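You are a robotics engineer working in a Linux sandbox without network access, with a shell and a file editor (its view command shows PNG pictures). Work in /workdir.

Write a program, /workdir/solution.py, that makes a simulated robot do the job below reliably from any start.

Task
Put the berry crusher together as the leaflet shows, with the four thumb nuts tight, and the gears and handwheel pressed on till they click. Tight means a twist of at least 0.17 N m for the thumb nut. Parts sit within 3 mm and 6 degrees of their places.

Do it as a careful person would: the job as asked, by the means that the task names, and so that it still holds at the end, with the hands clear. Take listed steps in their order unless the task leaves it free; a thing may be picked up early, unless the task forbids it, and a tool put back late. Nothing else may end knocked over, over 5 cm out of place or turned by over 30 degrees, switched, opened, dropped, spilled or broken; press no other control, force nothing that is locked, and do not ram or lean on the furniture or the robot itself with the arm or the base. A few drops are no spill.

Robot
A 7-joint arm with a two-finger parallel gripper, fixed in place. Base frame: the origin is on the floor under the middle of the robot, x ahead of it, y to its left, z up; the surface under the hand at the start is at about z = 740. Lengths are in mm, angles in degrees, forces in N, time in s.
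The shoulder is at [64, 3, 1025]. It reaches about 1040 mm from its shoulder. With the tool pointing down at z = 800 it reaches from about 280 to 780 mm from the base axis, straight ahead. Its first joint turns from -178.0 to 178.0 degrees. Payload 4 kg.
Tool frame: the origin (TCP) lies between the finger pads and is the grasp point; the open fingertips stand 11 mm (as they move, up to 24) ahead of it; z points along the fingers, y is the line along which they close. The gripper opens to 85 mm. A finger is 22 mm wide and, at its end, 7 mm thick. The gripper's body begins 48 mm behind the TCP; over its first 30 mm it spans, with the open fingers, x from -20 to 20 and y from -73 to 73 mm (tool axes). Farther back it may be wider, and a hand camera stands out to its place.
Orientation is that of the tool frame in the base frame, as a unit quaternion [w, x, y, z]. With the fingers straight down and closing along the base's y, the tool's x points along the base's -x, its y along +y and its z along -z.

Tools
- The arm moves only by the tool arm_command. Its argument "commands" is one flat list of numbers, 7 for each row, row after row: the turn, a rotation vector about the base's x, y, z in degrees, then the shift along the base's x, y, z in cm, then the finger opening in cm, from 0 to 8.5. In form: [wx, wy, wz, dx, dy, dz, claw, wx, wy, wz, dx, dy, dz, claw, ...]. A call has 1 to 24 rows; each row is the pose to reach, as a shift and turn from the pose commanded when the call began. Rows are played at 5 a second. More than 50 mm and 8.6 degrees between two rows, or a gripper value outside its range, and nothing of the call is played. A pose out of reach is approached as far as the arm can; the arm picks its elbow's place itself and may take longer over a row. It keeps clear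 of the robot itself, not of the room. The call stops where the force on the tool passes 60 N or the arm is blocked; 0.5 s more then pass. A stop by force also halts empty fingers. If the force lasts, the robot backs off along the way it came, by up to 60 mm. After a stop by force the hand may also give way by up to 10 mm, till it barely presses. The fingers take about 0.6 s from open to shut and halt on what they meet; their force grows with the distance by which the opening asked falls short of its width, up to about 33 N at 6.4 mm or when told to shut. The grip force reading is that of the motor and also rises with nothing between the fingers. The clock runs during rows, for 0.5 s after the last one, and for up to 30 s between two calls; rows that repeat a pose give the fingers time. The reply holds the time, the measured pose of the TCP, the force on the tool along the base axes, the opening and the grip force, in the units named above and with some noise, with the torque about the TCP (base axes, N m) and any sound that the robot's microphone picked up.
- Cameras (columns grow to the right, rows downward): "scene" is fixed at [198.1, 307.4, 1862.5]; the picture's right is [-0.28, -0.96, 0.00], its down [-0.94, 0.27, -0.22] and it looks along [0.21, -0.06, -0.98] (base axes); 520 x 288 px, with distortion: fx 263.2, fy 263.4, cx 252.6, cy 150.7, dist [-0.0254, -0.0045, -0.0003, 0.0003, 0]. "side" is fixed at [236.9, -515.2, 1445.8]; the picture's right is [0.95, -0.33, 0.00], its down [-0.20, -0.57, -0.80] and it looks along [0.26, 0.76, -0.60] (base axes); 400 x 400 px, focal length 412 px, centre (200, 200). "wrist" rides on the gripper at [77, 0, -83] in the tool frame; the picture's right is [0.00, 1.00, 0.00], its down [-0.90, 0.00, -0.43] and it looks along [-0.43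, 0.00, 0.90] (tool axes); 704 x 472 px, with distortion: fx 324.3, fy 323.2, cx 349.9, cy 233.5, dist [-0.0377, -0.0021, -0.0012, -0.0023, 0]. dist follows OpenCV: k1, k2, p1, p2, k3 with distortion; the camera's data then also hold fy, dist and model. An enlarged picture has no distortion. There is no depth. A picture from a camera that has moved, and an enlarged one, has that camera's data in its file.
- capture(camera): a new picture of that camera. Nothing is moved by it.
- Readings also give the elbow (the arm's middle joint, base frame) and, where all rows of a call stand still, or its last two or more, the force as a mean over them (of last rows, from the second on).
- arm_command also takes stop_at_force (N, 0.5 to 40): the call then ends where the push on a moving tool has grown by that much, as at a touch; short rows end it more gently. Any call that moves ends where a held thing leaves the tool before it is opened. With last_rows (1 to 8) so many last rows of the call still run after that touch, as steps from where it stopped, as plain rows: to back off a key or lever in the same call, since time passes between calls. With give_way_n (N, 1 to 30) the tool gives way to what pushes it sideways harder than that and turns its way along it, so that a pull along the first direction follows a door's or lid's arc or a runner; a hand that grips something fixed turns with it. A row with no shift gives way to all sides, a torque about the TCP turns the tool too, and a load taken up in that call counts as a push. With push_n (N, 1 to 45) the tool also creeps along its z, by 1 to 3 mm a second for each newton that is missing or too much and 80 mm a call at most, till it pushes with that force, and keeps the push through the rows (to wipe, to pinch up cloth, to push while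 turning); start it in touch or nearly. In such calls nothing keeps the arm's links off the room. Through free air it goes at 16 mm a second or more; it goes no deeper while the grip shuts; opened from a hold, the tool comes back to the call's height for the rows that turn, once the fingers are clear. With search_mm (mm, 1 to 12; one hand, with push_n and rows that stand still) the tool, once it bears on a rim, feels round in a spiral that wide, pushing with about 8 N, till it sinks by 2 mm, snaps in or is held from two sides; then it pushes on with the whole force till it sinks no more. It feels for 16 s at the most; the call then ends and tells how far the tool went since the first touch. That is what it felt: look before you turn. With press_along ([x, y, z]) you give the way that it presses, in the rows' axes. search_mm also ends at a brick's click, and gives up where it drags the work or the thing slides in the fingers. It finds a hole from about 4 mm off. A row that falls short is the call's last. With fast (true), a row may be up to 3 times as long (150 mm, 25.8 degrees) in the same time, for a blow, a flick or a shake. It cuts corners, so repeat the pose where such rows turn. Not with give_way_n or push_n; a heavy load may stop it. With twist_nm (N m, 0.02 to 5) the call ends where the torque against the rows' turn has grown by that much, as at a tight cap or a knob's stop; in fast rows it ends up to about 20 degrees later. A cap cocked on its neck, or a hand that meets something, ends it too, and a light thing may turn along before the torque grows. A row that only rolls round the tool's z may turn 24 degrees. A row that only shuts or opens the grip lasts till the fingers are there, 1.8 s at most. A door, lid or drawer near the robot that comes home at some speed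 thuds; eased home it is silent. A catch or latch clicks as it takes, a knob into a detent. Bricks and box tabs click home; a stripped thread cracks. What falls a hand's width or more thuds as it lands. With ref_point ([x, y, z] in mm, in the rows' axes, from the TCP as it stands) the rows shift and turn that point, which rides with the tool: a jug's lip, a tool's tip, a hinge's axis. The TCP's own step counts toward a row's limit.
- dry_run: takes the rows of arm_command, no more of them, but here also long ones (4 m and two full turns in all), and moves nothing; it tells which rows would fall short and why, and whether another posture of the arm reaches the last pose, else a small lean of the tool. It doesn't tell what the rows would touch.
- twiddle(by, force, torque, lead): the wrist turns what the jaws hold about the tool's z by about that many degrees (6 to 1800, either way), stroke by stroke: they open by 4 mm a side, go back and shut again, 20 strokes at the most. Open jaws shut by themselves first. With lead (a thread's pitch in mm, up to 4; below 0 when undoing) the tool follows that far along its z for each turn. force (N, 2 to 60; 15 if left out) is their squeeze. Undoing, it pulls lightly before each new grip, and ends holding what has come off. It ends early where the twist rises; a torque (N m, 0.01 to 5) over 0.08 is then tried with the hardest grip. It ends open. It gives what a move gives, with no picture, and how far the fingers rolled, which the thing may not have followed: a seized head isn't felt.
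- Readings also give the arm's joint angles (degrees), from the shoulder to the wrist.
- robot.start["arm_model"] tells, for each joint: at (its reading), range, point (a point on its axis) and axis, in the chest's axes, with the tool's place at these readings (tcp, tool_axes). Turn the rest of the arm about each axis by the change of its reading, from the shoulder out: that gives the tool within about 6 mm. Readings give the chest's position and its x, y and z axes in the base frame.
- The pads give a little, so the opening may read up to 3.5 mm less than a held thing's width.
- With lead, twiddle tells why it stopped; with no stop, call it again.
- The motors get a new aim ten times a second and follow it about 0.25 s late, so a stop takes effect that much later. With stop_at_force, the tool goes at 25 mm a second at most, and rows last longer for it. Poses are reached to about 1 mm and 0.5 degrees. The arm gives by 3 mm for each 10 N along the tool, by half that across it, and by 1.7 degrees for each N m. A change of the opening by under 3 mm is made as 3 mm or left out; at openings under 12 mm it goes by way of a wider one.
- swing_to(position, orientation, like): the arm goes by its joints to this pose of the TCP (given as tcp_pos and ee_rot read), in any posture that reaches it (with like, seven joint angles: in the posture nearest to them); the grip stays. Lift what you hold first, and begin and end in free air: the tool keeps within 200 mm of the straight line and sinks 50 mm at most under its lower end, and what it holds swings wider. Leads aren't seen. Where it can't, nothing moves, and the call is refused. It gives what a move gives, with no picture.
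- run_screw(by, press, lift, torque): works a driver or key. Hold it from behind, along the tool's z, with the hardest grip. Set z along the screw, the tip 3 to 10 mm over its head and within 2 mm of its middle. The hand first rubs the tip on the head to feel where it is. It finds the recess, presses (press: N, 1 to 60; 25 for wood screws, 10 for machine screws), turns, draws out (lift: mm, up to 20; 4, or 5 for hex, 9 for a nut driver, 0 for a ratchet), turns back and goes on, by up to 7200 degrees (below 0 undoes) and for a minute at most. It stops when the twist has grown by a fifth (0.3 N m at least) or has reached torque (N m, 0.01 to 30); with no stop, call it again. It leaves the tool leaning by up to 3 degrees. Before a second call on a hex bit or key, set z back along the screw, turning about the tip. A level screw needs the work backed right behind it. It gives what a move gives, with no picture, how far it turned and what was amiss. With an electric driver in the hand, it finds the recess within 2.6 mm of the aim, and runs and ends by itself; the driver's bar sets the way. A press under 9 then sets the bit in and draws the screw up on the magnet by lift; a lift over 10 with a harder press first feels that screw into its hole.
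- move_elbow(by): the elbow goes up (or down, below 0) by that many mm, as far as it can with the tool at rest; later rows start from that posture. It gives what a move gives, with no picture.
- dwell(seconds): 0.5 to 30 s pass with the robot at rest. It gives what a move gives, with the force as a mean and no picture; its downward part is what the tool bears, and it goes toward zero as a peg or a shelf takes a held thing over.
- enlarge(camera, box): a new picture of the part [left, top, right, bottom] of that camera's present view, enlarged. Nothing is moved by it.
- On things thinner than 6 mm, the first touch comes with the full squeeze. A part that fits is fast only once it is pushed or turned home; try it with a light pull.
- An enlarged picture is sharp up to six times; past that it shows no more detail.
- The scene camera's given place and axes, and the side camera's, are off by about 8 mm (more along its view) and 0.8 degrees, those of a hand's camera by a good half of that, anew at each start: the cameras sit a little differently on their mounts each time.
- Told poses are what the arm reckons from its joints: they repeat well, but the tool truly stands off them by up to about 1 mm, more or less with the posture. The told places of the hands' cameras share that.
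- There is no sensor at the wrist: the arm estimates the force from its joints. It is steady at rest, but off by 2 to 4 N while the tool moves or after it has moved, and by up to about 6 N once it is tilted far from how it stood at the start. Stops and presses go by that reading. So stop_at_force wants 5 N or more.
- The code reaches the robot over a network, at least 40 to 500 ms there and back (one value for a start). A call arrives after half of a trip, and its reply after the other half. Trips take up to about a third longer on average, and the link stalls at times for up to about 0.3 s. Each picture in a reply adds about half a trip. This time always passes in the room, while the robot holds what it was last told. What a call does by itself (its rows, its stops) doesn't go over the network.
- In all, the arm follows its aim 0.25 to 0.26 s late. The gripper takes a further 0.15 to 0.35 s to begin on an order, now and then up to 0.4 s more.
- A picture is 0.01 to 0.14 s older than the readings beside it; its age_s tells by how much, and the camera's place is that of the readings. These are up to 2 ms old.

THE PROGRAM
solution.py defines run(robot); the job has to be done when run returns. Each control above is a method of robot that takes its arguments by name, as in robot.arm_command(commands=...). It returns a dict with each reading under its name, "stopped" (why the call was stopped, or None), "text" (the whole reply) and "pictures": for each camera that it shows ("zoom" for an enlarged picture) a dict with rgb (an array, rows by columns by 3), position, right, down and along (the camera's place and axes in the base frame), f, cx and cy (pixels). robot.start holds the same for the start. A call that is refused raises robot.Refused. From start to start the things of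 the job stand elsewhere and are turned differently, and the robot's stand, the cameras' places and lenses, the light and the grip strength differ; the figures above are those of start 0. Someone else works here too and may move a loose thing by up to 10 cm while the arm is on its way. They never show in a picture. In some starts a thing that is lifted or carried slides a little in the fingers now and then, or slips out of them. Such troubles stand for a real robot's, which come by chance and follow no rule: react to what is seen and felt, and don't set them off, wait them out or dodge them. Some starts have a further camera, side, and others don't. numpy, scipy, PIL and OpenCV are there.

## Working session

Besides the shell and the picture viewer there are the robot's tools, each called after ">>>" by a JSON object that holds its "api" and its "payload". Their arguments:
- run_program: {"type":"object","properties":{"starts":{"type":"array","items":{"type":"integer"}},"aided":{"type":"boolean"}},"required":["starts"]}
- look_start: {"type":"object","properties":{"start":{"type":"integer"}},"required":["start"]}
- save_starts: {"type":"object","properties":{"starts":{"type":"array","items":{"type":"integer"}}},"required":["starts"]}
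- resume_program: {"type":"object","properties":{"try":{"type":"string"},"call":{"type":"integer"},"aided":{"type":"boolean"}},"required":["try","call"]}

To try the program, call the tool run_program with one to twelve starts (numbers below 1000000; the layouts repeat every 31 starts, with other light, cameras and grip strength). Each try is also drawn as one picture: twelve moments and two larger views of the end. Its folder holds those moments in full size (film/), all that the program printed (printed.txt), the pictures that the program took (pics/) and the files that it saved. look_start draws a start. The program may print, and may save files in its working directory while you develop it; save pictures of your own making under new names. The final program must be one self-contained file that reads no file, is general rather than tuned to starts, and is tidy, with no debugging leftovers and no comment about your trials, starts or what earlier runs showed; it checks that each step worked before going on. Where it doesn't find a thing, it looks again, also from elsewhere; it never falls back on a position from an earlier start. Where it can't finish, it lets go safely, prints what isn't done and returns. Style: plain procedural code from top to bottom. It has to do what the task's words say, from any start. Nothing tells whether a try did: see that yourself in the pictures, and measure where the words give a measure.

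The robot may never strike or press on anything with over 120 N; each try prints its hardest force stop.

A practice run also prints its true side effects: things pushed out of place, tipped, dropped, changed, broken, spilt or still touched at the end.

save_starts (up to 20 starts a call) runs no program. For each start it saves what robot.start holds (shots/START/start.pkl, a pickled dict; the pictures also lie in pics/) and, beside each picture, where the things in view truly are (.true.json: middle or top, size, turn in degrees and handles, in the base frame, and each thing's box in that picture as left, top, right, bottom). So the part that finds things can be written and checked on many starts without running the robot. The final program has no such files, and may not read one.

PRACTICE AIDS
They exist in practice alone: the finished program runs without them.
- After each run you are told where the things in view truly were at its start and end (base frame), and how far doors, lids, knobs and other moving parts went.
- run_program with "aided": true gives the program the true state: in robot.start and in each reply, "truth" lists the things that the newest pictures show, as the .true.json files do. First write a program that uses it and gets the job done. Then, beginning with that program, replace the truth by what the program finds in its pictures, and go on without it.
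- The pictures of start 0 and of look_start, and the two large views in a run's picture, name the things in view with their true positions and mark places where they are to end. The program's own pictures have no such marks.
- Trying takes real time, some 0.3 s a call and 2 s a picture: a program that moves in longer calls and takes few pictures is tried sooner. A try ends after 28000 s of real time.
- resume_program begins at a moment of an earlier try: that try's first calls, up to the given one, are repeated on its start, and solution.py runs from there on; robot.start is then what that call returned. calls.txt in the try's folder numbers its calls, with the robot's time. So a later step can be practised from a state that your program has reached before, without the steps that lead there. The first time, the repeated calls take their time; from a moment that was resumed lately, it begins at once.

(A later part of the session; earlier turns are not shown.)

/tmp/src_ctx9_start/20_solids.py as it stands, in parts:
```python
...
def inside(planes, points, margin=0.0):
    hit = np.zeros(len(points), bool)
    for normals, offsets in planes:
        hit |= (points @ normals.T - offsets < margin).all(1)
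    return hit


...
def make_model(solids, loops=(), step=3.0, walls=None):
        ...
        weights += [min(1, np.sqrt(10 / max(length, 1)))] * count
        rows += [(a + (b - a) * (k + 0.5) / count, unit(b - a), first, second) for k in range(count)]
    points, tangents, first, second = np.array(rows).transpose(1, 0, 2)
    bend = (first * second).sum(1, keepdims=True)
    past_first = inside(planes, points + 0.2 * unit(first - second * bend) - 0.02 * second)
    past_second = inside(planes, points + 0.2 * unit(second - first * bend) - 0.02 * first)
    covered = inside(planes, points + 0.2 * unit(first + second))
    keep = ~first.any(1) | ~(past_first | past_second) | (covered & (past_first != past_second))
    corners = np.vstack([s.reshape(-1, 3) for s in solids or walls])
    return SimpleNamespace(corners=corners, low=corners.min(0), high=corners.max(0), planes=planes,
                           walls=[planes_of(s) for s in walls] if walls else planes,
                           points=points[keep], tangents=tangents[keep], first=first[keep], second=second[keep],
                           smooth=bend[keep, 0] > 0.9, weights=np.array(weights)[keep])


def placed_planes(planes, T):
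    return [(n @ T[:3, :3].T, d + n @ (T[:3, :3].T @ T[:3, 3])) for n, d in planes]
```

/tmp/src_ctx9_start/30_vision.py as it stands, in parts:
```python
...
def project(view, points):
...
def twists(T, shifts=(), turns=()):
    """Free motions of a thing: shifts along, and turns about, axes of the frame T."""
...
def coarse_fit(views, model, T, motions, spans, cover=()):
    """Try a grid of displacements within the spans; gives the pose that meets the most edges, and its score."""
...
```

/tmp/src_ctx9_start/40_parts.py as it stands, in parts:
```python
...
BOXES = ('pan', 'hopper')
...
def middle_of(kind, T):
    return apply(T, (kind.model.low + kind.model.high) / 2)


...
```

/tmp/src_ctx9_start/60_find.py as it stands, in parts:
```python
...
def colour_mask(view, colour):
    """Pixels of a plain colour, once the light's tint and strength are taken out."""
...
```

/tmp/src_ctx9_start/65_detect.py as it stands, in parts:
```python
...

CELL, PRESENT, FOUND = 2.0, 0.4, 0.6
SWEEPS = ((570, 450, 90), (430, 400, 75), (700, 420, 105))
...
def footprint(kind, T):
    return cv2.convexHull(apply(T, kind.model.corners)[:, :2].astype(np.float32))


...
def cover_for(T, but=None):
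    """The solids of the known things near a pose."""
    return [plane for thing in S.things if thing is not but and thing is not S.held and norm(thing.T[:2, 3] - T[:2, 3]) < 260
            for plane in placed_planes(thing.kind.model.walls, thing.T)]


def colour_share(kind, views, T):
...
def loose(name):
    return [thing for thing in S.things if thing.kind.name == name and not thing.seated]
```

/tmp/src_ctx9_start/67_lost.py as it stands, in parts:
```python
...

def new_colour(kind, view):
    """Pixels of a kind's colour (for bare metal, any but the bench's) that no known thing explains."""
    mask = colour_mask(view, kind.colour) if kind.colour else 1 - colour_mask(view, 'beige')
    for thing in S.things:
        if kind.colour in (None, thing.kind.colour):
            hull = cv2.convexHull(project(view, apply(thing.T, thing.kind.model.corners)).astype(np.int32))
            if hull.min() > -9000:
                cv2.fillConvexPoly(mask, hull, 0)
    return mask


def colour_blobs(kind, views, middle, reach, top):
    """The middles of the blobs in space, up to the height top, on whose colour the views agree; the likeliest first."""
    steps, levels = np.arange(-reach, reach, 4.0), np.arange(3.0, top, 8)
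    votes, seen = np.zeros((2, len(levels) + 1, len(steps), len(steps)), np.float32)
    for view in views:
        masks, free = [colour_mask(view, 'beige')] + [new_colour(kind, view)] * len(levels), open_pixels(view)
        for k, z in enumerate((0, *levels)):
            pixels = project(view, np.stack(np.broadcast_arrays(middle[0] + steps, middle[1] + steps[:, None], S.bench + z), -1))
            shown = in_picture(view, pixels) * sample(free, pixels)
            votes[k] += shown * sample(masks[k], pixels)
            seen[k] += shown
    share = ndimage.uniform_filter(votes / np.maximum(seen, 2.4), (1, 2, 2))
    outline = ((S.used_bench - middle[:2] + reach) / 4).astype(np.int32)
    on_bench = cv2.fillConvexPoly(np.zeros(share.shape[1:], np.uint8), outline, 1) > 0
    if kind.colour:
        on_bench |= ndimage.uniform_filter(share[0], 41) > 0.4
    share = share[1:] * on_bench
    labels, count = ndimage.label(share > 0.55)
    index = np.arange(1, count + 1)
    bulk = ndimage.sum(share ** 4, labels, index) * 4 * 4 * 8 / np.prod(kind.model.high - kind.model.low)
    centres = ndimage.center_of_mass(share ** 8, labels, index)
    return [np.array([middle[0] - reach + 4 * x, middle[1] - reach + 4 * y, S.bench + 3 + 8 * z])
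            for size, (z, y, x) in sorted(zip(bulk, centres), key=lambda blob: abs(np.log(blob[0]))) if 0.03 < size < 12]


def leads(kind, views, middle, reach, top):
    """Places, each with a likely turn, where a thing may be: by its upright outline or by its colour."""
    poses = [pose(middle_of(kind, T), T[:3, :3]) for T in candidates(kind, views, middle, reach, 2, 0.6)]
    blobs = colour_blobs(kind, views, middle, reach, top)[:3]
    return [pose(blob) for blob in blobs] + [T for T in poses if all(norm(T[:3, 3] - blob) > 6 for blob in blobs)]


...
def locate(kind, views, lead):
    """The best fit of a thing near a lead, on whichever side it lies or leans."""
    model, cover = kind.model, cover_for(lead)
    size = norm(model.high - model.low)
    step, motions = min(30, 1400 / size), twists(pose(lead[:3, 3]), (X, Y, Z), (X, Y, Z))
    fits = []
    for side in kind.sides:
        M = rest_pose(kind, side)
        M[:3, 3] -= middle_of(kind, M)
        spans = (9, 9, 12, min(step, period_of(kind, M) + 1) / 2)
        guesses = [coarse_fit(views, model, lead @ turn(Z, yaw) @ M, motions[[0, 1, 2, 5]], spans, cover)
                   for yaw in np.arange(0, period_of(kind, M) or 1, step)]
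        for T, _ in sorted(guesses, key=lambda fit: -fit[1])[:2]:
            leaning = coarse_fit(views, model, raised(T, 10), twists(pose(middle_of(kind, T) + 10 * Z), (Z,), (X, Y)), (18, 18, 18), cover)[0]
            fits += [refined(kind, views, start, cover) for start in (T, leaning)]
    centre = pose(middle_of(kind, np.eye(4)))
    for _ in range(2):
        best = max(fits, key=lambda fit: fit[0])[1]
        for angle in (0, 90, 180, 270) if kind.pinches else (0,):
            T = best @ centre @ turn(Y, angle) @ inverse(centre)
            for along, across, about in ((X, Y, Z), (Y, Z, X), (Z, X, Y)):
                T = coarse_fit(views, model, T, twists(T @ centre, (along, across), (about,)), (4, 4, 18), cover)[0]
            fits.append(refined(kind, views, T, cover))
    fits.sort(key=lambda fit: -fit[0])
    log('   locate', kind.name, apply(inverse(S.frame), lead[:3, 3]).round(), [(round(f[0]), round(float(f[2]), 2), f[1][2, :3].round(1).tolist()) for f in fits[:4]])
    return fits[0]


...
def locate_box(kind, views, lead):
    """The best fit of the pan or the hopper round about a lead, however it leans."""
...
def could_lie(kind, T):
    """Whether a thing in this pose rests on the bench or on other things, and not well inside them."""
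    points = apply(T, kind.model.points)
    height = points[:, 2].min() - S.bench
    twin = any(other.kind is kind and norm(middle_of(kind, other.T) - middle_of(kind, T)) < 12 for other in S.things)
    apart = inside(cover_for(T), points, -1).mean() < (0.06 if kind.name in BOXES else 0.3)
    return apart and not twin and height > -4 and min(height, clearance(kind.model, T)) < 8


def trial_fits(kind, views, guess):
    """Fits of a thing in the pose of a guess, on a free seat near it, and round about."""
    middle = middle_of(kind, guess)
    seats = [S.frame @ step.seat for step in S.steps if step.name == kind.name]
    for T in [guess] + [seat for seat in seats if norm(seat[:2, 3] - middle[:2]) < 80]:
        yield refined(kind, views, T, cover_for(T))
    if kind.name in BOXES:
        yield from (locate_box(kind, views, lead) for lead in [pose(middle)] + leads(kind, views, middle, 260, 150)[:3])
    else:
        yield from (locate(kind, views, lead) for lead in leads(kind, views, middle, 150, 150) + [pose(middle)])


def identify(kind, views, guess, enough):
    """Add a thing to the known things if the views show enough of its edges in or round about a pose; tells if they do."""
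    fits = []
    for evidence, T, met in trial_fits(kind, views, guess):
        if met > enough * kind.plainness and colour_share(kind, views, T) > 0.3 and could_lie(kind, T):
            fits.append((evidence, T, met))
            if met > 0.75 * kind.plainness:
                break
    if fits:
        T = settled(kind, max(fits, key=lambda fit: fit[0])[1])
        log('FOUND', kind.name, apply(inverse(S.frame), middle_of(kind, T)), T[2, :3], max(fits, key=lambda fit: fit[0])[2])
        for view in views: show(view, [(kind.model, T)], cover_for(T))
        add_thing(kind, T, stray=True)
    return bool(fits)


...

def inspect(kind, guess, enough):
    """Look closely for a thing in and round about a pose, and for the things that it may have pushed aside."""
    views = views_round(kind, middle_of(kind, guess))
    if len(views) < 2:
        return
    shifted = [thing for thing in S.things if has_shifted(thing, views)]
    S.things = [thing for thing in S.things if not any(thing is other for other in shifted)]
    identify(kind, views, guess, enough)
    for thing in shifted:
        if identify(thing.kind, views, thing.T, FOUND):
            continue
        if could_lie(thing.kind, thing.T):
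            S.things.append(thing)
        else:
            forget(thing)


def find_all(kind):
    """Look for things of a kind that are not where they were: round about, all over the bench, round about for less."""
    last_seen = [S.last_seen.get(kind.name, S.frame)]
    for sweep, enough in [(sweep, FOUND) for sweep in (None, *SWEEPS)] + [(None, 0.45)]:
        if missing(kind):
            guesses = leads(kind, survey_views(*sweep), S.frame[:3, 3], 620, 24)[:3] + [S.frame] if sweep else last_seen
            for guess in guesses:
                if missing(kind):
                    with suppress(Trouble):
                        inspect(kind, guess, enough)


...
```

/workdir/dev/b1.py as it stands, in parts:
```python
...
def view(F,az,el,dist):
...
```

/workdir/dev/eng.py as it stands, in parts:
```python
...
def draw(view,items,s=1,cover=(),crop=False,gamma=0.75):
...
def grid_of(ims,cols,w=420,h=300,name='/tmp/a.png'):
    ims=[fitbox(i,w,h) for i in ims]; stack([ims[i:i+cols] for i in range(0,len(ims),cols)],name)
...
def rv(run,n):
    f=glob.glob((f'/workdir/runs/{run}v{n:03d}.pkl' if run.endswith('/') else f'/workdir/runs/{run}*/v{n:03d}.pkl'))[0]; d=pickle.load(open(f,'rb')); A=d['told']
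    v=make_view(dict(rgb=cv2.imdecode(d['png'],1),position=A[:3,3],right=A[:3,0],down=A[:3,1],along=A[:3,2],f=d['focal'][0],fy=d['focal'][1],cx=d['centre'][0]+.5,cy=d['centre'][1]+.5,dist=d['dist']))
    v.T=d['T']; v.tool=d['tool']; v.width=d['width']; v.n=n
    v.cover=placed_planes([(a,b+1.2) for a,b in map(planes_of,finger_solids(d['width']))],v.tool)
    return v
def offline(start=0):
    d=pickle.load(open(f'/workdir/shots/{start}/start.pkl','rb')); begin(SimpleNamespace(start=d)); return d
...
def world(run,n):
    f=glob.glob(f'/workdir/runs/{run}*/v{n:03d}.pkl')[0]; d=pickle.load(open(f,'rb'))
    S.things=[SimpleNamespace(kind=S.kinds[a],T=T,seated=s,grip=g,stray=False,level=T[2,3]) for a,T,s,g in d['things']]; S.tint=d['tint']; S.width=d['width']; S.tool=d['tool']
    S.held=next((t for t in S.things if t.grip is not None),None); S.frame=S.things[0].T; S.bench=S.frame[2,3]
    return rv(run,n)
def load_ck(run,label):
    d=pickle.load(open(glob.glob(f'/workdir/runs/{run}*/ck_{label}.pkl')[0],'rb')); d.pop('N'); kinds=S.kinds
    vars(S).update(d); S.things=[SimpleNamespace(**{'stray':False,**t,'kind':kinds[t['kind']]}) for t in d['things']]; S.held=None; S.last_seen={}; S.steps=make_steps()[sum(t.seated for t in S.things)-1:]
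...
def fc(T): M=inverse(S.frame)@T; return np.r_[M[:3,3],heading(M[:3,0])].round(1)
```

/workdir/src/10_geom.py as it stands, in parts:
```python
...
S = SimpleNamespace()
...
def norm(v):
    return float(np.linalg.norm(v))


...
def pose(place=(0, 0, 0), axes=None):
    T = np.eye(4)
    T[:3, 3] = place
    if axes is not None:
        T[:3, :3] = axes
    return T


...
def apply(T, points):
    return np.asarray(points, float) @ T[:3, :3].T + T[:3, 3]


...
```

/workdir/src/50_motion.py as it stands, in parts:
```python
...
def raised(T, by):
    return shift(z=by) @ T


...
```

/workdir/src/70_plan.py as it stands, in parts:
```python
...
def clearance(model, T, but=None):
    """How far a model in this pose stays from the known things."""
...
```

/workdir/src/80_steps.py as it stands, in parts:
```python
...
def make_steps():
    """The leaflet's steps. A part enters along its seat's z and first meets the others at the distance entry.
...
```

View /tmp/a.png

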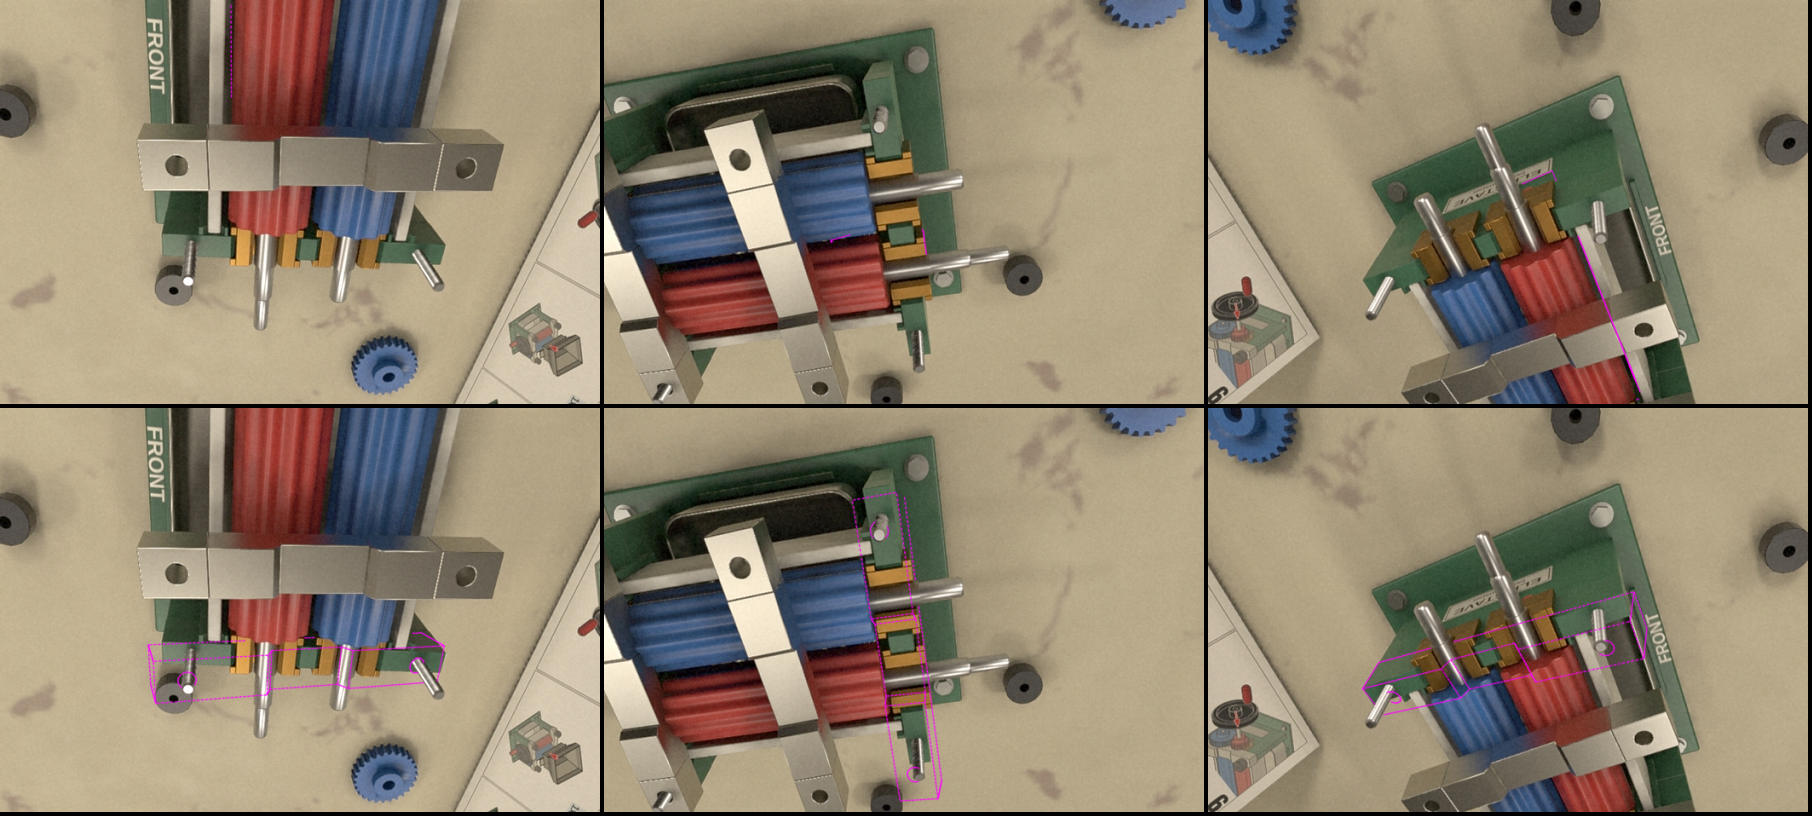

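```bash
cd /workdir && python3 - <<'EOF'
def sub(f,a,b):
    s=open(f).read(); assert s.count(a)==1,(f,a,s.count(a)); open(f,'w').write(s.replace(a,b))
s=open('src/67_lost.py').read()
i=s.index('def new_colour('); j=s.index('def colour_blobs(')
new='''def new_colour(kind, view):
    """Pixels of a kind's colour that no known thing explains; for bare metal, those that lack the colour they should have."""
    colours = ['beige', 'green', 'red', 'blue', 'bronze', 'black', 'paper', None]
    solids = [(apply(thing.T, solid.reshape(-1, 3)), thing.kind.colour) for thing in S.things for solid in thing.kind.model.solids]
    expected = np.zeros(view.rgb.shape[:2], np.uint8)
    for corners, colour in sorted(solids, key=lambda entry: entry[0][:, 2].max()):
        hull = cv2.convexHull(project(view, corners).astype(np.int32))
        if hull.min() > -9000:
            cv2.fillConvexPoly(expected, hull, colours.index(colour))
    if kind.colour:
        return colour_mask(view, kind.colour) * (expected != colours.index(kind.colour))
    return sum((1 - colour_mask(view, colour)) * (expected == k) for k, colour in enumerate(colours[:5]))


'''
open('src/67_lost.py','w').write(s[:i]+new+s[j:])
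sub('src/20_solids.py',"    return SimpleNamespace(corners=corners, low=corners.min(0), high=corners.max(0), planes=planes,","    return SimpleNamespace(solids=solids or walls, corners=corners, low=corners.min(0), high=corners.max(0), planes=planes,")
sub('src/67_lost.py',"""        on_bench |= ndimage.uniform_filter(share[0], 41) > 0.4
""","""        on_bench |= ndimage.uniform_filter(share[0], 41) > 0.55
    on_bench &= ~inside_outline(footprint(S.leaflet.kind, S.leaflet.T))
""")
sub('src/67_lost.py',"""    outline = ((S.used_bench - middle[:2] + reach) / 4).astype(np.int32)
    on_bench = cv2.fillConvexPoly(np.zeros(share.shape[1:], np.uint8), outline, 1) > 0
    if kind.colour:
        on_bench |= ndimage.uniform_filter(share[0], 41) > 0.55
    on_bench &= ~inside_outline(footprint(S.leaflet.kind, S.leaflet.T))
""","""    on_bench = ((ndimage.uniform_filter(share[0], 41) > 0.55) & bool(kind.colour)).astype(np.uint8)
    for outline, free in [(S.used_bench, 1)] + [(footprint(thing.kind, thing.T), 0) for thing in loose('leaflet')]:
        cv2.fillConvexPoly(on_bench, ((outline - middle[:2] + reach) / 4).astype(np.int32), free)
""")
sub('src/67_lost.py',"""    centre = pose(middle_of(kind, np.eye(4)))
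    for _ in range(2):
        best = max(fits, key=lambda fit: fit[0])[1]
""","""    centre, extent = pose(middle_of(kind, np.eye(4))), model.high - model.low
    for _ in range(2):
        best = max(fits, key=lambda fit: fit[0])[1]
        best = coarse_fit(views, model, best, twists(best, (np.eye(3)[extent.argmax()],)), (extent.max() / 3,), cover)[0]
""")
sub('src/67_lost.py','''    apart = inside(cover_for(T), points, -1).mean() < (0.06 if kind.name in BOXES else 0.3)
    return apart and not twin and height > -4 and min(height, clearance(kind.model, T)) < 8
''','''    leaflet = next(iter(loose('leaflet')), None)
    firm = [plane for thing in S.things if thing.seated or thing is leaflet for plane in placed_planes(thing.kind.model.walls, thing.T)]
    apart = inside(cover_for(T), points, -1).mean() < 0.3 and inside(firm, points, -1).mean() < (0.06 if kind.name in BOXES else 0.15)
    return apart and not twin and height > -4 and min(height, clearance(kind.model, T, leaflet)) < 8
''')
sub('src/67_lost.py','''def identify(kind, views, guess, enough):
    """Add a thing to the known things if the views show enough of its edges in or round about a pose; tells if they do."""
    fits = []
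    for evidence, T, met in trial_fits(kind, views, guess):
        if met > enough * kind.plainness and colour_share(kind, views, T) > 0.3 and could_lie(kind, T):
            fits.append((evidence, T, met))
            if met > 0.75 * kind.plainness:
                break
''','''def identify(kind, views, guess, demand=1.0):
    """Add a thing to the known things if the views show enough of its edges in or round about a pose; tells if they do."""
    fits, proof = [], demand * len(views) * PROOF.get(kind.name, 15)
    for evidence, T, met in trial_fits(kind, views, guess):
        plain = evidence > proof and met > (0.35 + 0.25 * demand) * kind.plainness
        if plain and colour_share(kind, views, T) > 0.3 and could_lie(kind, T):
            fits.append((evidence, T, met))
            if met > 0.75 * kind.plainness and evidence > 1.3 * proof:
                break
''')
sub('src/67_lost.py','''def inspect(kind, guess, enough):''','''def inspect(kind, guess, demand):''')
sub('src/67_lost.py','''    identify(kind, views, guess, enough)
    for thing in shifted:
        if identify(thing.kind, views, thing.T, FOUND):''','''    identify(kind, views, guess, demand)
    for thing in shifted:
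        if identify(thing.kind, views, thing.T):''')
sub('src/67_lost.py','''    for sweep, enough in [(sweep, FOUND) for sweep in (None, *SWEEPS)] + [(None, 0.45)]:''','''    for sweep, demand in [(sweep, 1.0) for sweep in (None, *SWEEPS)] + [(None, 0.5)]:''')
sub('src/67_lost.py','''inspect(kind, guess, enough)
''','''inspect(kind, guess, demand)
''')
sub('src/65_detect.py','CELL, PRESENT, FOUND = 2.0, 0.4, 0.6','CELL, PRESENT = 2.0, 0.4')
sub('src/67_lost.py','''
def new_colour(''','''
# The evidence that each view has to give for a part, where it differs from the usual.
PROOF = {'guard': 8, 'red roller': 7, 'blue roller': 7, 'pan': 12, 'hopper': 12}


def new_colour(''')
sub('src/67_lost.py','''leads(kind, views, middle, 150, 150) + [pose(middle)])''','''leads(kind, views, middle, 150, 150) + [pose(middle_of(kind, fallen(kind, guess)))])''')
sub('src/67_lost.py','''def trial_fits(''','''def fallen(kind, T):
    """A pose let down till the thing meets the bench or a known thing."""
    while apply(T, kind.model.corners)[:, 2].min() > S.bench + 3 and clearance(kind.model, T) > 3:
        T = raised(T, -3)
    return T


def trial_fits(''')
sub('src/67_lost.py',"max(fits, key=lambda fit: fit[0])[2])","max(fits, key=lambda fit: fit[0])[2], 'ev', max(fit[0] for fit in fits))")
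EOF
cat > dev/l7.py <<'EOF'
# replay identify for the first inspect after each drop of the given runs
exec(open('dev/eng.py').read()); import re
offline(0); ims=[]; quiet='-v' not in sys.argv
_log=log
def log(*a):
    if not quiet or a[0]=='FOUND': _log('     ',*a)
for spec in [a for a in sys.argv[1:] if a!='-v']:
    run,_,only=spec.partition(':')
    L=open(glob.glob(f'runs/{run}*/log.txt')[0]).read().split('\n')
    for i,l in enumerate(L):
        m=re.match(r'## DROP (.*?) natural \[(.*?)\]',l)
        if not m or only and m[1]!=only: continue
        ns=[int(x.split()[1]) for x in L[i:i+8] if x.startswith('   view')][:3]
        old=next((x for x in L[i:i+40] if x.startswith('FOUND '+m[1])),'not found at once')
        load_ck(run,'s0'); world(run,ns[0]); S.held=None; kind=S.kinds[m[1]]; S.steps=make_steps()[sum(t.seated for t in S.things)-1:]
        S.things=[t for t in S.things]; G=pose(apply(S.frame,eval(m[2])),S.frame[:3,:3]); views=[rv(run,k) for k in ns]
        print('==',run,m[1],m[2],'| old',old[:75]); t=time.time(); ok=identify(kind,views,G); print('     ',ok,round(time.time()-t),'s',flush=True)
EOF
(python3 dev/l7.py 024_start75:bar 024_start74:pan -v > /tmp/o1.txt & python3 dev/l7.py 024_start76 024_start77 > /tmp/o2.txt; wait); cat /tmp/o1.txt /tmp/o2.txt | cut -c1-200
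```

```text
== 024_start75 bar 67.86, -0.86, 152.1 | old not found at once
         locate bar [71.  2. 56.] [(1, 0.42, [-0.1, -0.0, 1.0]), (1, 0.41, [-0.1, -0.0, 1.0]), (1, 0.41, [-0.1, -0.0, 1.0]), (0, 0.38, [-1.0, 0.1, 0.0])]
         locate bar [ 11. -24. 105.] [(7, 0.6, [0.0, -0.1, -1.0]), (6, 0.56, [-0.0, -0.1, -1.0]), (3, 0.58, [-1.0, -0.1, -0.1]), (3, 0.56, [-0.9, -0.0, 0.4])]
         locate bar [ 12.  46. 131.] [(1, 0.4, [-1.0, 0.0, -0.0]), (1, 0.4, [-1.0, 0.1, -0.2]), (1, 0.39, [-0.1, 0.0, -1.0]), (1, 0.39, [-0.1, 0.0, -1.0])]
         locate bar [ 69. 104.  11.] [(-1, 0.29, [-1.0, -0.1, -0.0]), (-3, 0.24, [1.0, 0.1, 0.0]), (-3, 0.24, [-1.0, -0.1, -0.0]), (-3, 0.24, [-1.0, -0.0, -0.0])]
         locate bar [127.  72.  11.] [(-3, 0.25, [-0.1, -0.0, -1.0]), (-3, 0.24, [0.1, 0.0, -1.0]), (-4, 0.23, [-0.2, 0.0, -1.0]), (-4, 0.23, [-0.2, 0.0, -1.0])]
         locate bar [ 68.  -1. 145.] [(1, 0.4, [-0.4, -0.1, -0.9]), (1, 0.4, [-0.4, -0.2, -0.9]), (0, 0.36, [0.4, -0.1, 0.9]), (0, 0.35, [-0.3, -0.2, -0.9])]
      False 89 s
== 024_start74 pan -55.6, -8.94, 161.99 | old not found at once
         box pan [(3, 0.45, [-5.0, -57.0, 156.0], [-0.0, 1.0, 0.0]), (1, 0.41, [-18.0, -56.0, 157.0], [0.0, -1.0, -0.0]), (0, 0.38, [-3.0, -38.0, 163.0], [0.8, 0.5, 0.4])]
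         box pan [(2, 0.44, [-274.0, -61.0, 82.0], [-1.0, 0.2, -0.1]), (1, 0.42, [-273.0, -53.0, 78.0], [0.2, 1.0, -0.1]), (51, 0.74, [-273.0, -20.0, 16.0], [0.0, -0.0, 1.0])]
         box pan [(0, 0.32, [-97.0, -201.0, 81.0], [0.9, 0.0, -0.5]), (5, 0.48, [-110.0, -227.0, -8.0], [0.9, 0.0, 0.5]), (5, 0.48, [-119.0, -207.0, 34.0], [0.9, -0.0, -0.5])]
         box pan [(8, 0.55, [180.0, -137.0, 106.0], [0.1, -0.9, -0.5]), (2, 0.44, [158.0, -70.0, 89.0], [0.8, 0.5, 0.4]), (0, 0.38, [70.0, -32.0, 158.0], [-0.5, -0.7, -0.4])]
      False 34 s
== 024_start76 blue roller 60.13, 17.79, 178.19 | old FOUND blue roller [166.11, -75.21, 19.1] [0.0, 0.0, 1.0] 0.56
      False 25 s
== 024_start77 pan -32.05, 33.71, 163.79 | old FOUND pan [-87.67, 245.87, 21.5] [-0.03, 0.0, 1.0] 0.79
      FOUND pan [-87.68 245.88  21.48] [-0.03  0.    1.  ] 0.7918639727926048 ev 65.14580314985483
      True 19 s
== 024_start77 pan -192.85, 80.69, 122.06 | old FOUND pan [-195.37, 90.59, 18.25] [0.0, 0.0, 1.0] 0.72
      FOUND pan [-195.48   90.65   18.25] [0. 0. 1.] 0.7092592658231266 ev 56.43544545588948
      True 34 s
== 024_start77 bearing 78.99, -101.79, 162.38 | old FOUND bearing [150.97, -103.68, 13.0] [0.0, 0.0, 1.0] 0.82
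      FOUND bearing [ 150.96 -103.68   13.  ] [0. 0. 1.] 0.8183856551709782 ev 151.45096657952143
      True 10 s
```

```bash
cd /workdir && sed -i 's/for s in solids or walls\])/for s in walls or solids])/' src/20_solids.py && cat > /tmp/x.py <<'EOF'
exec(open('dev/eng.py').read())
offline(0); ims=[]
run,n,name,xyz='024_start75',120,'bar',(68,-1,152)
load_ck(run,'s0'); world(run,n); S.held=None; kind=S.kinds[name]; S.steps=make_steps()
views=[rv(run,k) for k in range(n,n+3)]
for v in views:
    m=new_colour(kind,v); im=v.rgb[:,:,::-1].copy(); im[m>0]=im[m>0]//2+(127,0,127); ims.append(im)
for z in (105,120): e,T,met=locate(kind,views,pose(apply(S.frame,(15,-10,z))))
print(fc(T),T[2,:3])
run,n='024_start74',24
load_ck(run,'s0'); world(run,n); S.held=None; kind=S.kinds['pan']; S.steps=make_steps()
views=[rv(run,k) for k in range(n,n+3)]
_c=could_lie
def could_lie(kind,T):
    r=_c(kind,T); p=apply(T,kind.model.points)
    if norm(fc(T)[:2]-(-273,-20))<8: print(r,fc(T),p[:,2].min()-S.bench,[(t.kind.name,round(inside(placed_planes(t.kind.model.walls,t.T),p,-1).mean(),2)) for t in S.things if inside(placed_planes(t.kind.model.walls,t.T),p,-1).any()]); ims.extend(draw(v,[(kind.model,T)],1,cover_for(T)) for v in views)
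    return r
locate_box(kind,views,pose(apply(S.frame,(-273,-40,50))))
grid_of(ims[:6],3,600,420)
EOF
python3 /tmp/x.py
```

```text
   locate bar [ 15. -10. 105.] [(154, 0.86, [-0.0, -0.0, 1.0]), (154, 0.86, [-0.0, -0.0, 1.0]), (154, 0.86, [-0.0, -0.0, 1.0]), (154, 0.86, [-0.0, -0.0, 1.0])]
   locate bar [ 15. -10. 120.] [(154, 0.86, [-0.0, -0.0, 1.0]), (154, 0.86, [-0.0, -0.0, 1.0]), (154, 0.86, [-0.0, -0.0, 1.0]), (154, 0.86, [-0.0, -0.0, 1.0])]
[  14.3   -3.7  109.1 -176.9] [-0.   -0.01  1.  ]
False [-270.7  -15.    13.   -81.1] -44.31217970610476 []
   box pan [(5, 0.5, [-301.0, 23.0, 109.0], [0.0, 0.8, -0.5]), (4, 0.48, [-254.0, -61.0, 93.0], [-0.8, 0.6, -0.1]), (4, 0.48, [-287.0, 32.0, 113.0], [0.0, -0.9, 0.5])]
```

View /tmp/a.png

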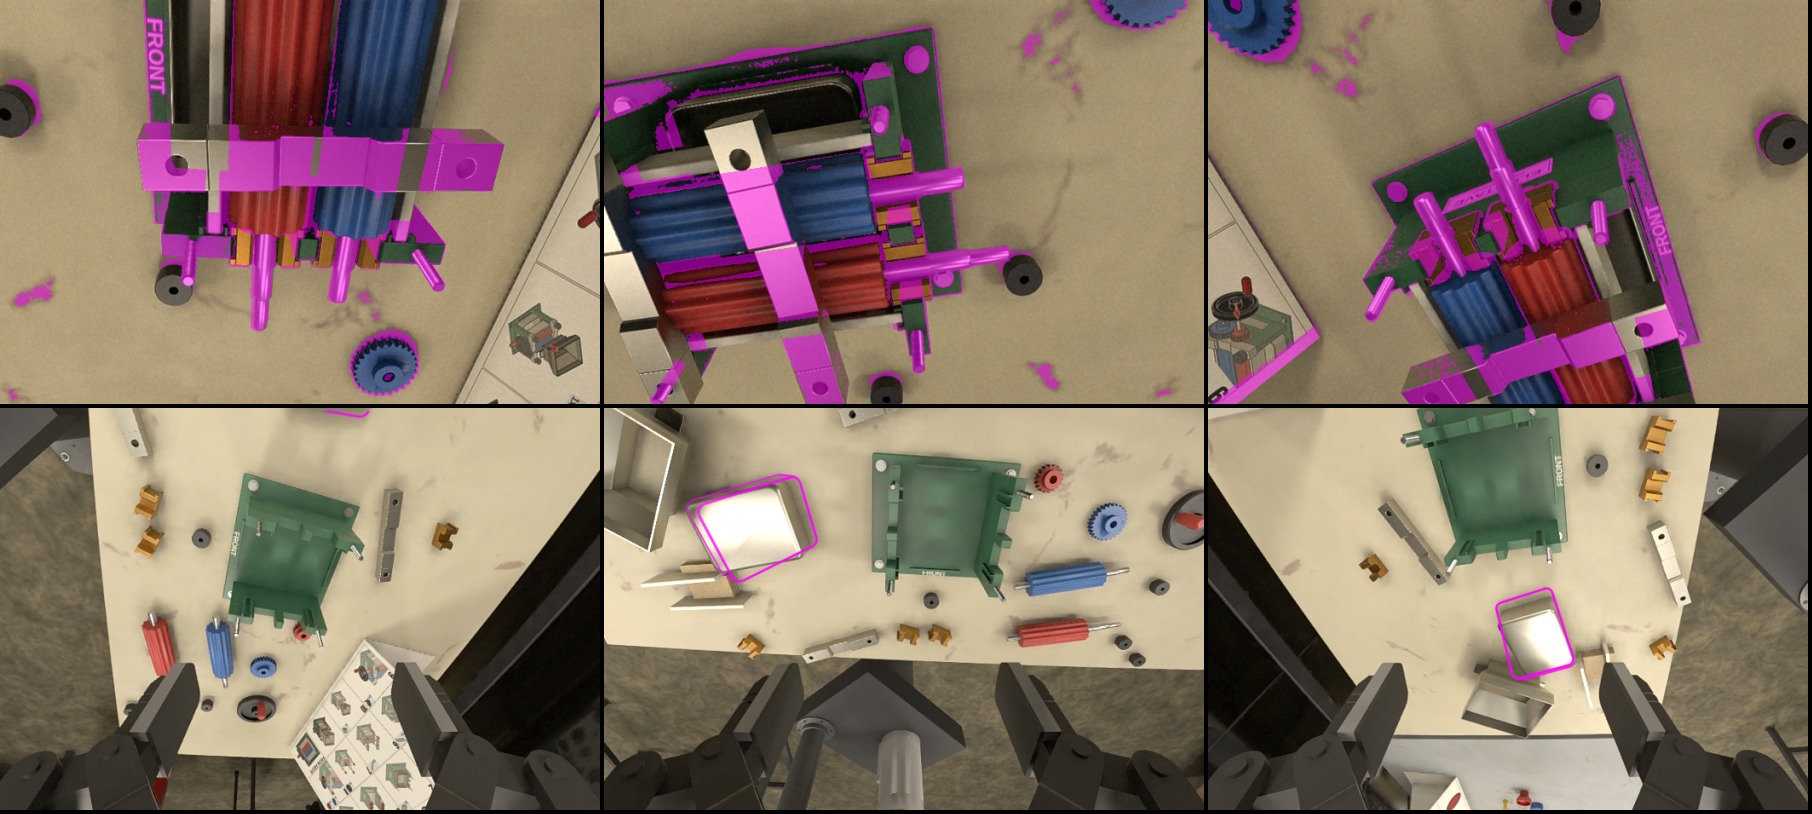

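```bash
cd /workdir && cat > /tmp/x.py <<'EOF'
exec(open('dev/eng.py').read())
offline(0); ims=[]
run,n='024_start74',24
load_ck(run,'s0'); world(run,n); S.held=None; kind=S.kinds['pan']; S.steps=make_steps()
views=[rv(run,k) for k in range(n,n+3)]
_c=could_lie
def could_lie(kind,T):
    r=_c(kind,T); p=apply(T,kind.model.points)
    if norm(fc(T)[:2]-(-273,-20))<5: print(r,fc(T),p[:,2].min()-S.bench,[(t.kind.name,round(inside(placed_planes(t.kind.model.walls,t.T),p,-1).mean(),2)) for t in S.things if inside(placed_planes(t.kind.model.walls,t.T),p,-1).any()]); ims.extend(draw(v,[(kind.model,T)],2,cover_for(T),crop=True) for v in views)
    return r
for l in leads(kind,views,apply(S.frame,(-55,-9,180)),260,150): print(fc(l)); locate_box(kind,views,l)
grid_of(ims[:6],3,600,420)
EOF
python3 /tmp/x.py; grep -n "box pan" runs/024_start74/log.txt | grep "\-27[0-9].0, -[12]" | cut -c1-260 | head
```

```text
[-260.3   -5.6   47.    44.9]
False [-272.3  -18.9   -5.2  102.7] -6.3125812654132005 [('rack', np.float64(0.01))]
False [-274.3  -20.8   36.9  102.8] -7.789808791680002 [('rack', np.float64(0.01))]
   box pan [(2, 0.44, [-275.0, -61.0, 80.0], [-1.0, 0.1, -0.1]), (47, 0.73, [-273.0, -20.0, 15.0], [0.0, -0.0, 1.0]), (42, 0.8, [-273.0, -20.0, 17.0], [0.0, 0.1, -1.0])]
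[ -48.5 -241.3  102.7   44.9]
   box pan [(0, 0.32, [-70.0, -177.0, 103.0], [0.0, 0.9, 0.5]), (0, 0.32, [-97.0, -202.0, 82.0], [-0.9, -0.0, -0.5]), (4, 0.47, [-102.0, -226.0, 1.0], [-0.8, -0.1, -0.5])]
[146.3 -62.6  28.8  44.9]
   box pan [(3, 0.46, [159.0, -69.0, 87.0], [0.8, 0.5, 0.4]), (0, 0.39, [71.0, -34.0, 159.0], [-0.5, -0.7, -0.4]), (0, 0.36, [66.0, -31.0, 165.0], [-0.5, 0.8, 0.4])]
[-268.6  -19.5   19.8  103.1]
   box pan [(3, 0.44, [-264.0, -19.0, 75.0], [-0.1, -0.8, 0.6]), (0, 0.37, [-254.0, -63.0, 95.0], [-0.8, -0.6, 0.1]), (0, 0.34, [-268.0, -51.0, 84.0], [-0.6, -0.8, -0.1])]
[ 179.5 -120.9   19.8  105.8]
   box pan [(4, 0.48, [180.0, -117.0, 111.0], [-0.8, 0.5, -0.4]), (14, 0.64, [255.0, -177.0, 12.0], [-0.7, 0.6, -0.4]), (9, 0.54, [221.0, -107.0, 17.0], [-0.2, 0.0, 1.0])]
85:   box pan [(2, 0.44, [-274.0, -61.0, 82.0], [-1.0, 0.2, -0.1]), (0, 0.39, [-272.0, -53.0, 78.0], [0.1, 1.0, -0.1]), (47, 0.73, [-273.0, -19.0, 17.0], [0.0, -0.0, 1.0])]
114:   box pan [(0, 0.37, [-287.0, -52.0, 87.0], [-1.0, 0.0, 0.0]), (0, 0.32, [-295.0, -67.0, 97.0], [0.1, 1.0, 0.0]), (74, 0.76, [-275.0, -19.0, 14.0], [-0.0, 0.0, 1.0])]
116:   box pan [(6, 0.47, [-298.0, -55.0, 94.0], [-1.0, 0.3, 0.1]), (73, 0.75, [-275.0, -19.0, 14.0], [-0.0, 0.0, 1.0]), (51, 0.8, [-275.0, -19.0, 13.0], [-0.0, -0.1, -1.0])]
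131:   box pan [(6, 0.48, [-299.0, -56.0, 82.0], [-0.0, -1.0, 0.0]), (0, 0.36, [-285.0, -54.0, 82.0], [1.0, -0.0, 0.0]), (66, 0.73, [-275.0, -19.0, 14.0], [0.0, -0.1, 1.0])]
133:   box pan [(2, 0.42, [-276.0, -50.0, 83.0], [0.1, -1.0, 0.0]), (0, 0.37, [-287.0, -56.0, 88.0], [1.0, -0.0, 0.0]), (36, 0.63, [-273.0, -18.0, 14.0], [0.1, 0.1, 1.0])]
134:   box pan [(3, 0.44, [-277.0, -50.0, 83.0], [0.0, -1.0, 0.0]), (1, 0.41, [-285.0, -55.0, 91.0], [1.0, 0.0, 0.0]), (65, 0.73, [-275.0, -19.0, 14.0], [0.0, -0.1, 1.0])]
163:   box pan [(6, 0.51, [-277.0, 33.0, 135.0], [-0.1, 0.7, -0.7]), (0, 0.37, [-293.0, -57.0, 96.0], [1.0, 0.0, 0.0]), (9, 0.58, [-279.0, -15.0, 1.0], [-0.1, -0.8, -0.6])]
201:   box pan [(0, 0.39, [-294.0, -61.0, 81.0], [-0.1, -1.0, -0.0]), (0, 0.39, [-315.0, 31.0, 91.0], [-1.0, 0.0, -0.0]), (61, 0.73, [-274.0, -19.0, 15.0], [-0.0, 0.1, 1.0])]
204:   box pan [(2, 0.43, [-264.0, -54.0, 75.0], [-0.1, -1.0, -0.0]), (0, 0.37, [-287.0, -61.0, 78.0], [-1.0, 0.0, -0.0]), (67, 0.74, [-274.0, -19.0, 14.0], [-0.0, 0.1, 1.0])]
220:   box pan [(1, 0.41, [-275.0, -50.0, 82.0], [0.1, -1.0, 0.0]), (1, 0.41, [-287.0, -56.0, 88.0], [1.0, -0.0, 0.0]), (72, 0.75, [-275.0, -19.0, 14.0], [0.0, -0.1, 1.0])]
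```

View /tmp/a.png

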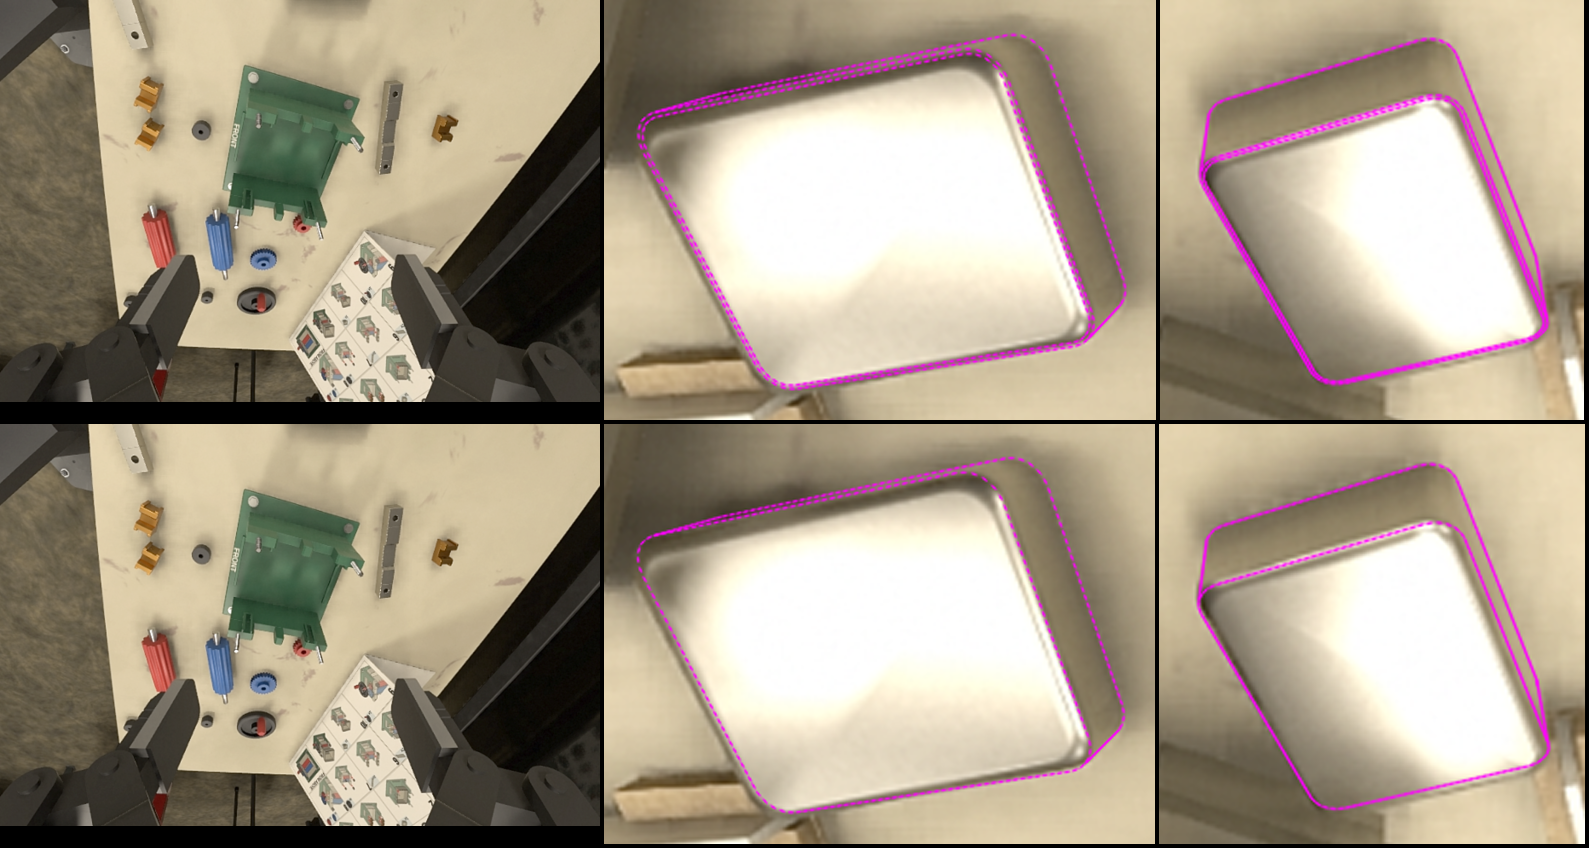

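```bash
cd /workdir && sed -i 's/spans = (9, 9, 12, min(step/spans = (9, 9, 16, min(step/' src/67_lost.py && mkdir -p /tmp/snap && rm -rf /tmp/snap/* && (nohup python3 dev/l7.py 024_start75 024_start72 024_start73 024_start93 024_start94 > /tmp/r1.txt 2>&1 &) ; grep -n "## DROP\|TROUBLE\|SHOVE\|FOUND\|PLAN\|ASIDE" runs/024_start96/log.txt | sed -n '/DROP wheel/,$p' | cut -c1-150 | head -30; grep -n "## DROP wheel" -A75 runs/024_start96/log.txt | grep -v ">>" | grep -E "grip|TROUBLE|closed|moved|view" | cut -c1-120 | head -40
```

```text
621:## DROP wheel natural [242.03, 4.68, 64.84] 6 17
622:TROUBLE injected 69.9 [265.16, 4.54, 88.59] [-11.0, 64.0, -23.0, 57.0, -18.0, 74.0, 16.0]
627:FOUND wheel [277.06, 16.22, 26.5] [0.0, 0.0, 1.0] 0.81
628:PLAN wheel -22 39.4 0.88 [-0.0, -0.0, -1.0] [[-0.93, 0.26, -0.26], [135.19, -23.38, 91.38]]
638:## DROP wheel natural [152.1, -13.5, 83.81] 15 21
639:TROUBLE injected 69.9 [183.99, -14.87, 90.79] [-17.0, 78.0, -36.0, 56.0, -22.0, 85.0, -4.0]
644:FOUND wheel [145.18, -18.61, 26.5] [0.0, 0.0, 1.0] 0.81
645:PLAN wheel 22 39.4 0.88 [-0.0, -0.0, -1.0] [[-0.93, 0.36, -0.1], [135.19, -24.07, 90.19]]
657:TROUBLE the wheel is not in the fingers as it should be 24.1 [186.82, -24.2, 89.89] [-12.0, 83.0, -13.0, 54.0, -53.0, 101.0, -146.0]
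662:TROUBLE the wheel is not in the fingers as it should be 23.5 [232.38, -67.18, 58.49] [3.0, 62.0, -25.0, 58.0, 15.0, 84.0, -23.0]
665:TROUBLE the wheel is not in the fingers as it should be 23.5 [230.4, -69.3, 57.19] [3.0, 62.0, -24.0, 59.0, 14.0, 84.0, -23.0]
668:TROUBLE the wheel is not in the fingers as it should be 23.5 [230.96, -67.74, 56.69] [3.0, 62.0, -25.0, 58.0, 15.0, 84.0, -24.0]
671:TROUBLE the wheel is not in the fingers as it should be 23.5 [232.3, -68.38, 56.59] [3.0, 62.0, -24.0, 58.0, 15.0, 84.0, -23.0]
674:TROUBLE the wheel is not in the fingers as it should be 23.5 [231.39, -68.17, 56.59] [3.0, 62.0, -24.0, 58.0, 14.0, 84.0, -23.0]
677:TROUBLE the wheel is not in the fingers as it should be 23.5 [231.39, -68.59, 56.79] [2.0, 62.0, -25.0, 59.0, 15.0, 83.0, -23.0]
680:TROUBLE the wheel is not in the fingers as it should be 23.5 [232.09, -67.74, 57.89] [3.0, 62.0, -24.0, 58.0, 15.0, 84.0, -23.0]
683:TROUBLE the wheel is not in the fingers as it should be 23.5 [231.24, -68.45, 57.19] [3.0, 62.0, -24.0, 59.0, 14.0, 84.0, -23.0]
686:TROUBLE the wheel is not in the fingers as it should be 23.5 [231.6, -67.96, 57.69] [3.0, 62.0, -24.0, 59.0, 15.0, 84.0, -23.0]
689:TROUBLE the wheel is not in the fingers as it should be 23.5 [231.31, -68.24, 57.29] [3.0, 62.0, -24.0, 58.0, 14.0, 84.0, -23.0]
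692:TROUBLE the wheel is not in the fingers as it should be 23.5 [232.02, -68.38, 57.39] [2.0, 62.0, -25.0, 58.0, 15.0, 84.0, -23.0]
695:PLAN hopper 0 23 0.0 [-0.0, -0.0, -1.0] [[-0.0, -0.0, -1.0], [0.0, 64.7, 205.74]]
705:## DROP hopper natural [-122.13, 38.27, 167.5] 17 29
706:TROUBLE injected 16.8 [-177.03, 71.75, 260.29] [50.0, 48.0, -24.0, 45.0, 17.0, 90.0, -54.0]
712:FOUND hopper [-260.93, 77.6, 51.48] [-0.0, 0.91, 0.41] 0.88
713:PLAN hopper -45 23 1.8 [-0.0, -0.0, -1.0] [[0.0, 0.71, -0.71], [-71.7, -11.57, 206.57]]
723:## DROP hopper natural [-19.53, 127.85, 210.72] 16 39
724:TROUBLE injected 16.8 [-132.49, 103.72, 238.19] [55.0, 40.0, -26.0, 76.0, 56.0, 65.0, -14.0]
733:FOUND hopper [-51.72, 144.86, 44.0] [0.0, 0.0, 1.0] 0.68
735:FOUND wheel [235.2, -54.93, 26.5] [0.0, 0.0, 1.0] 0.81
736:PLAN hopper 0 23 0.0 [-0.0, -0.0, -1.0] [[0.0, -0.0, -1.0], [71.7, -0.0, 205.74]]
622-TROUBLE injected 69.9 [265.16, 4.54, 88.59] [-11.0, 64.0, -23.0, 57.0, -18.0, 74.0, 16.0]
623-   view 196 call 589
624-   view 197 call 592
625-   view 198 call 595
629-   view 199 call 599
631-   view 200 call 601
633-   view 201 call 603
635-  closed 24.1 off [0.03, 0.1, -0.3]
636-   view 202 call 605
637-  grip [0.1, 0.2, -0.3] [-0.1, -0.0, 0.0] 0.84
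639-TROUBLE injected 69.9 [183.99, -14.87, 90.79] [-17.0, 78.0, -36.0, 56.0, -22.0, 85.0, -4.0]
640-   view 203 call 614
641-   view 204 call 616
642-   view 205 call 618
646-   view 206 call 621
648-   view 207 call 623
650-   view 208 call 625
652-  closed 24.1 off [0.11, 0.46, 0.17]
653-   view 209 call 627
654-  grip [-0.1, 0.1, -0.8] [0.2, 0.3, 0.1] 0.68
655-   view 210 call 631
656-  grip [0.1, -0.1, 0.1] [0.0, -0.1, -0.0] 0.2
657-TROUBLE the wheel is not in the fingers as it should be 24.1 [186.82, -24.2, 89.89] [-12.0, 83.0, -13.0, 54.0, -53.0
660-   view 211 call 638
661-  grip [0.0, 0.2, -0.1] [0.2, 0.2, 0.1] 0.18
662-TROUBLE the wheel is not in the fingers as it should be 23.5 [232.38, -67.18, 58.49] [3.0, 62.0, -25.0, 58.0, 15.0, 
663-   view 212 call 642
664-  grip [-0.1, 0.2, -0.0] [0.1, -0.1, 0.2] 0.17
665-TROUBLE the wheel is not in the fingers as it should be 23.5 [230.4, -69.3, 57.19] [3.0, 62.0, -24.0, 59.0, 14.0, 84
666-   view 213 call 646
667-  grip [0.0, 0.2, -0.0] [0.2, -0.2, 0.2] 0.2
668-TROUBLE the wheel is not in the fingers as it should be 23.5 [230.96, -67.74, 56.69] [3.0, 62.0, -25.0, 58.0, 15.0, 
669-   view 214 call 650
670-  grip [-0.1, 0.3, 0.1] [0.3, -0.2, 0.2] 0.17
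671-TROUBLE the wheel is not in the fingers as it should be 23.5 [232.3, -68.38, 56.59] [3.0, 62.0, -24.0, 58.0, 15.0, 8
672-   view 215 call 654
673-  grip [0.0, -0.0, 0.1] [-0.0, -0.0, -0.0] 0.15
674-TROUBLE the wheel is not in the fingers as it should be 23.5 [231.39, -68.17, 56.59] [3.0, 62.0, -24.0, 58.0, 14.0, 
675-   view 216 call 658
676-  grip [0.0, 0.2, 0.0] [0.2, -0.4, 0.2] 0.19
```

```bash
cd /workdir && python3 - <<'EOF'
import cv2,numpy as np
ims=[cv2.imread(f'runs/024_start96/s{n}.jpg') for n in (208,209,210,211)]
ims=[cv2.resize(i,(940,630),interpolation=cv2.INTER_AREA) for i in ims]
cv2.imwrite('/tmp/a.png',np.vstack([np.hstack(ims[:2]),np.hstack(ims[2:])]))
EOF
```

```text
(no output)
```

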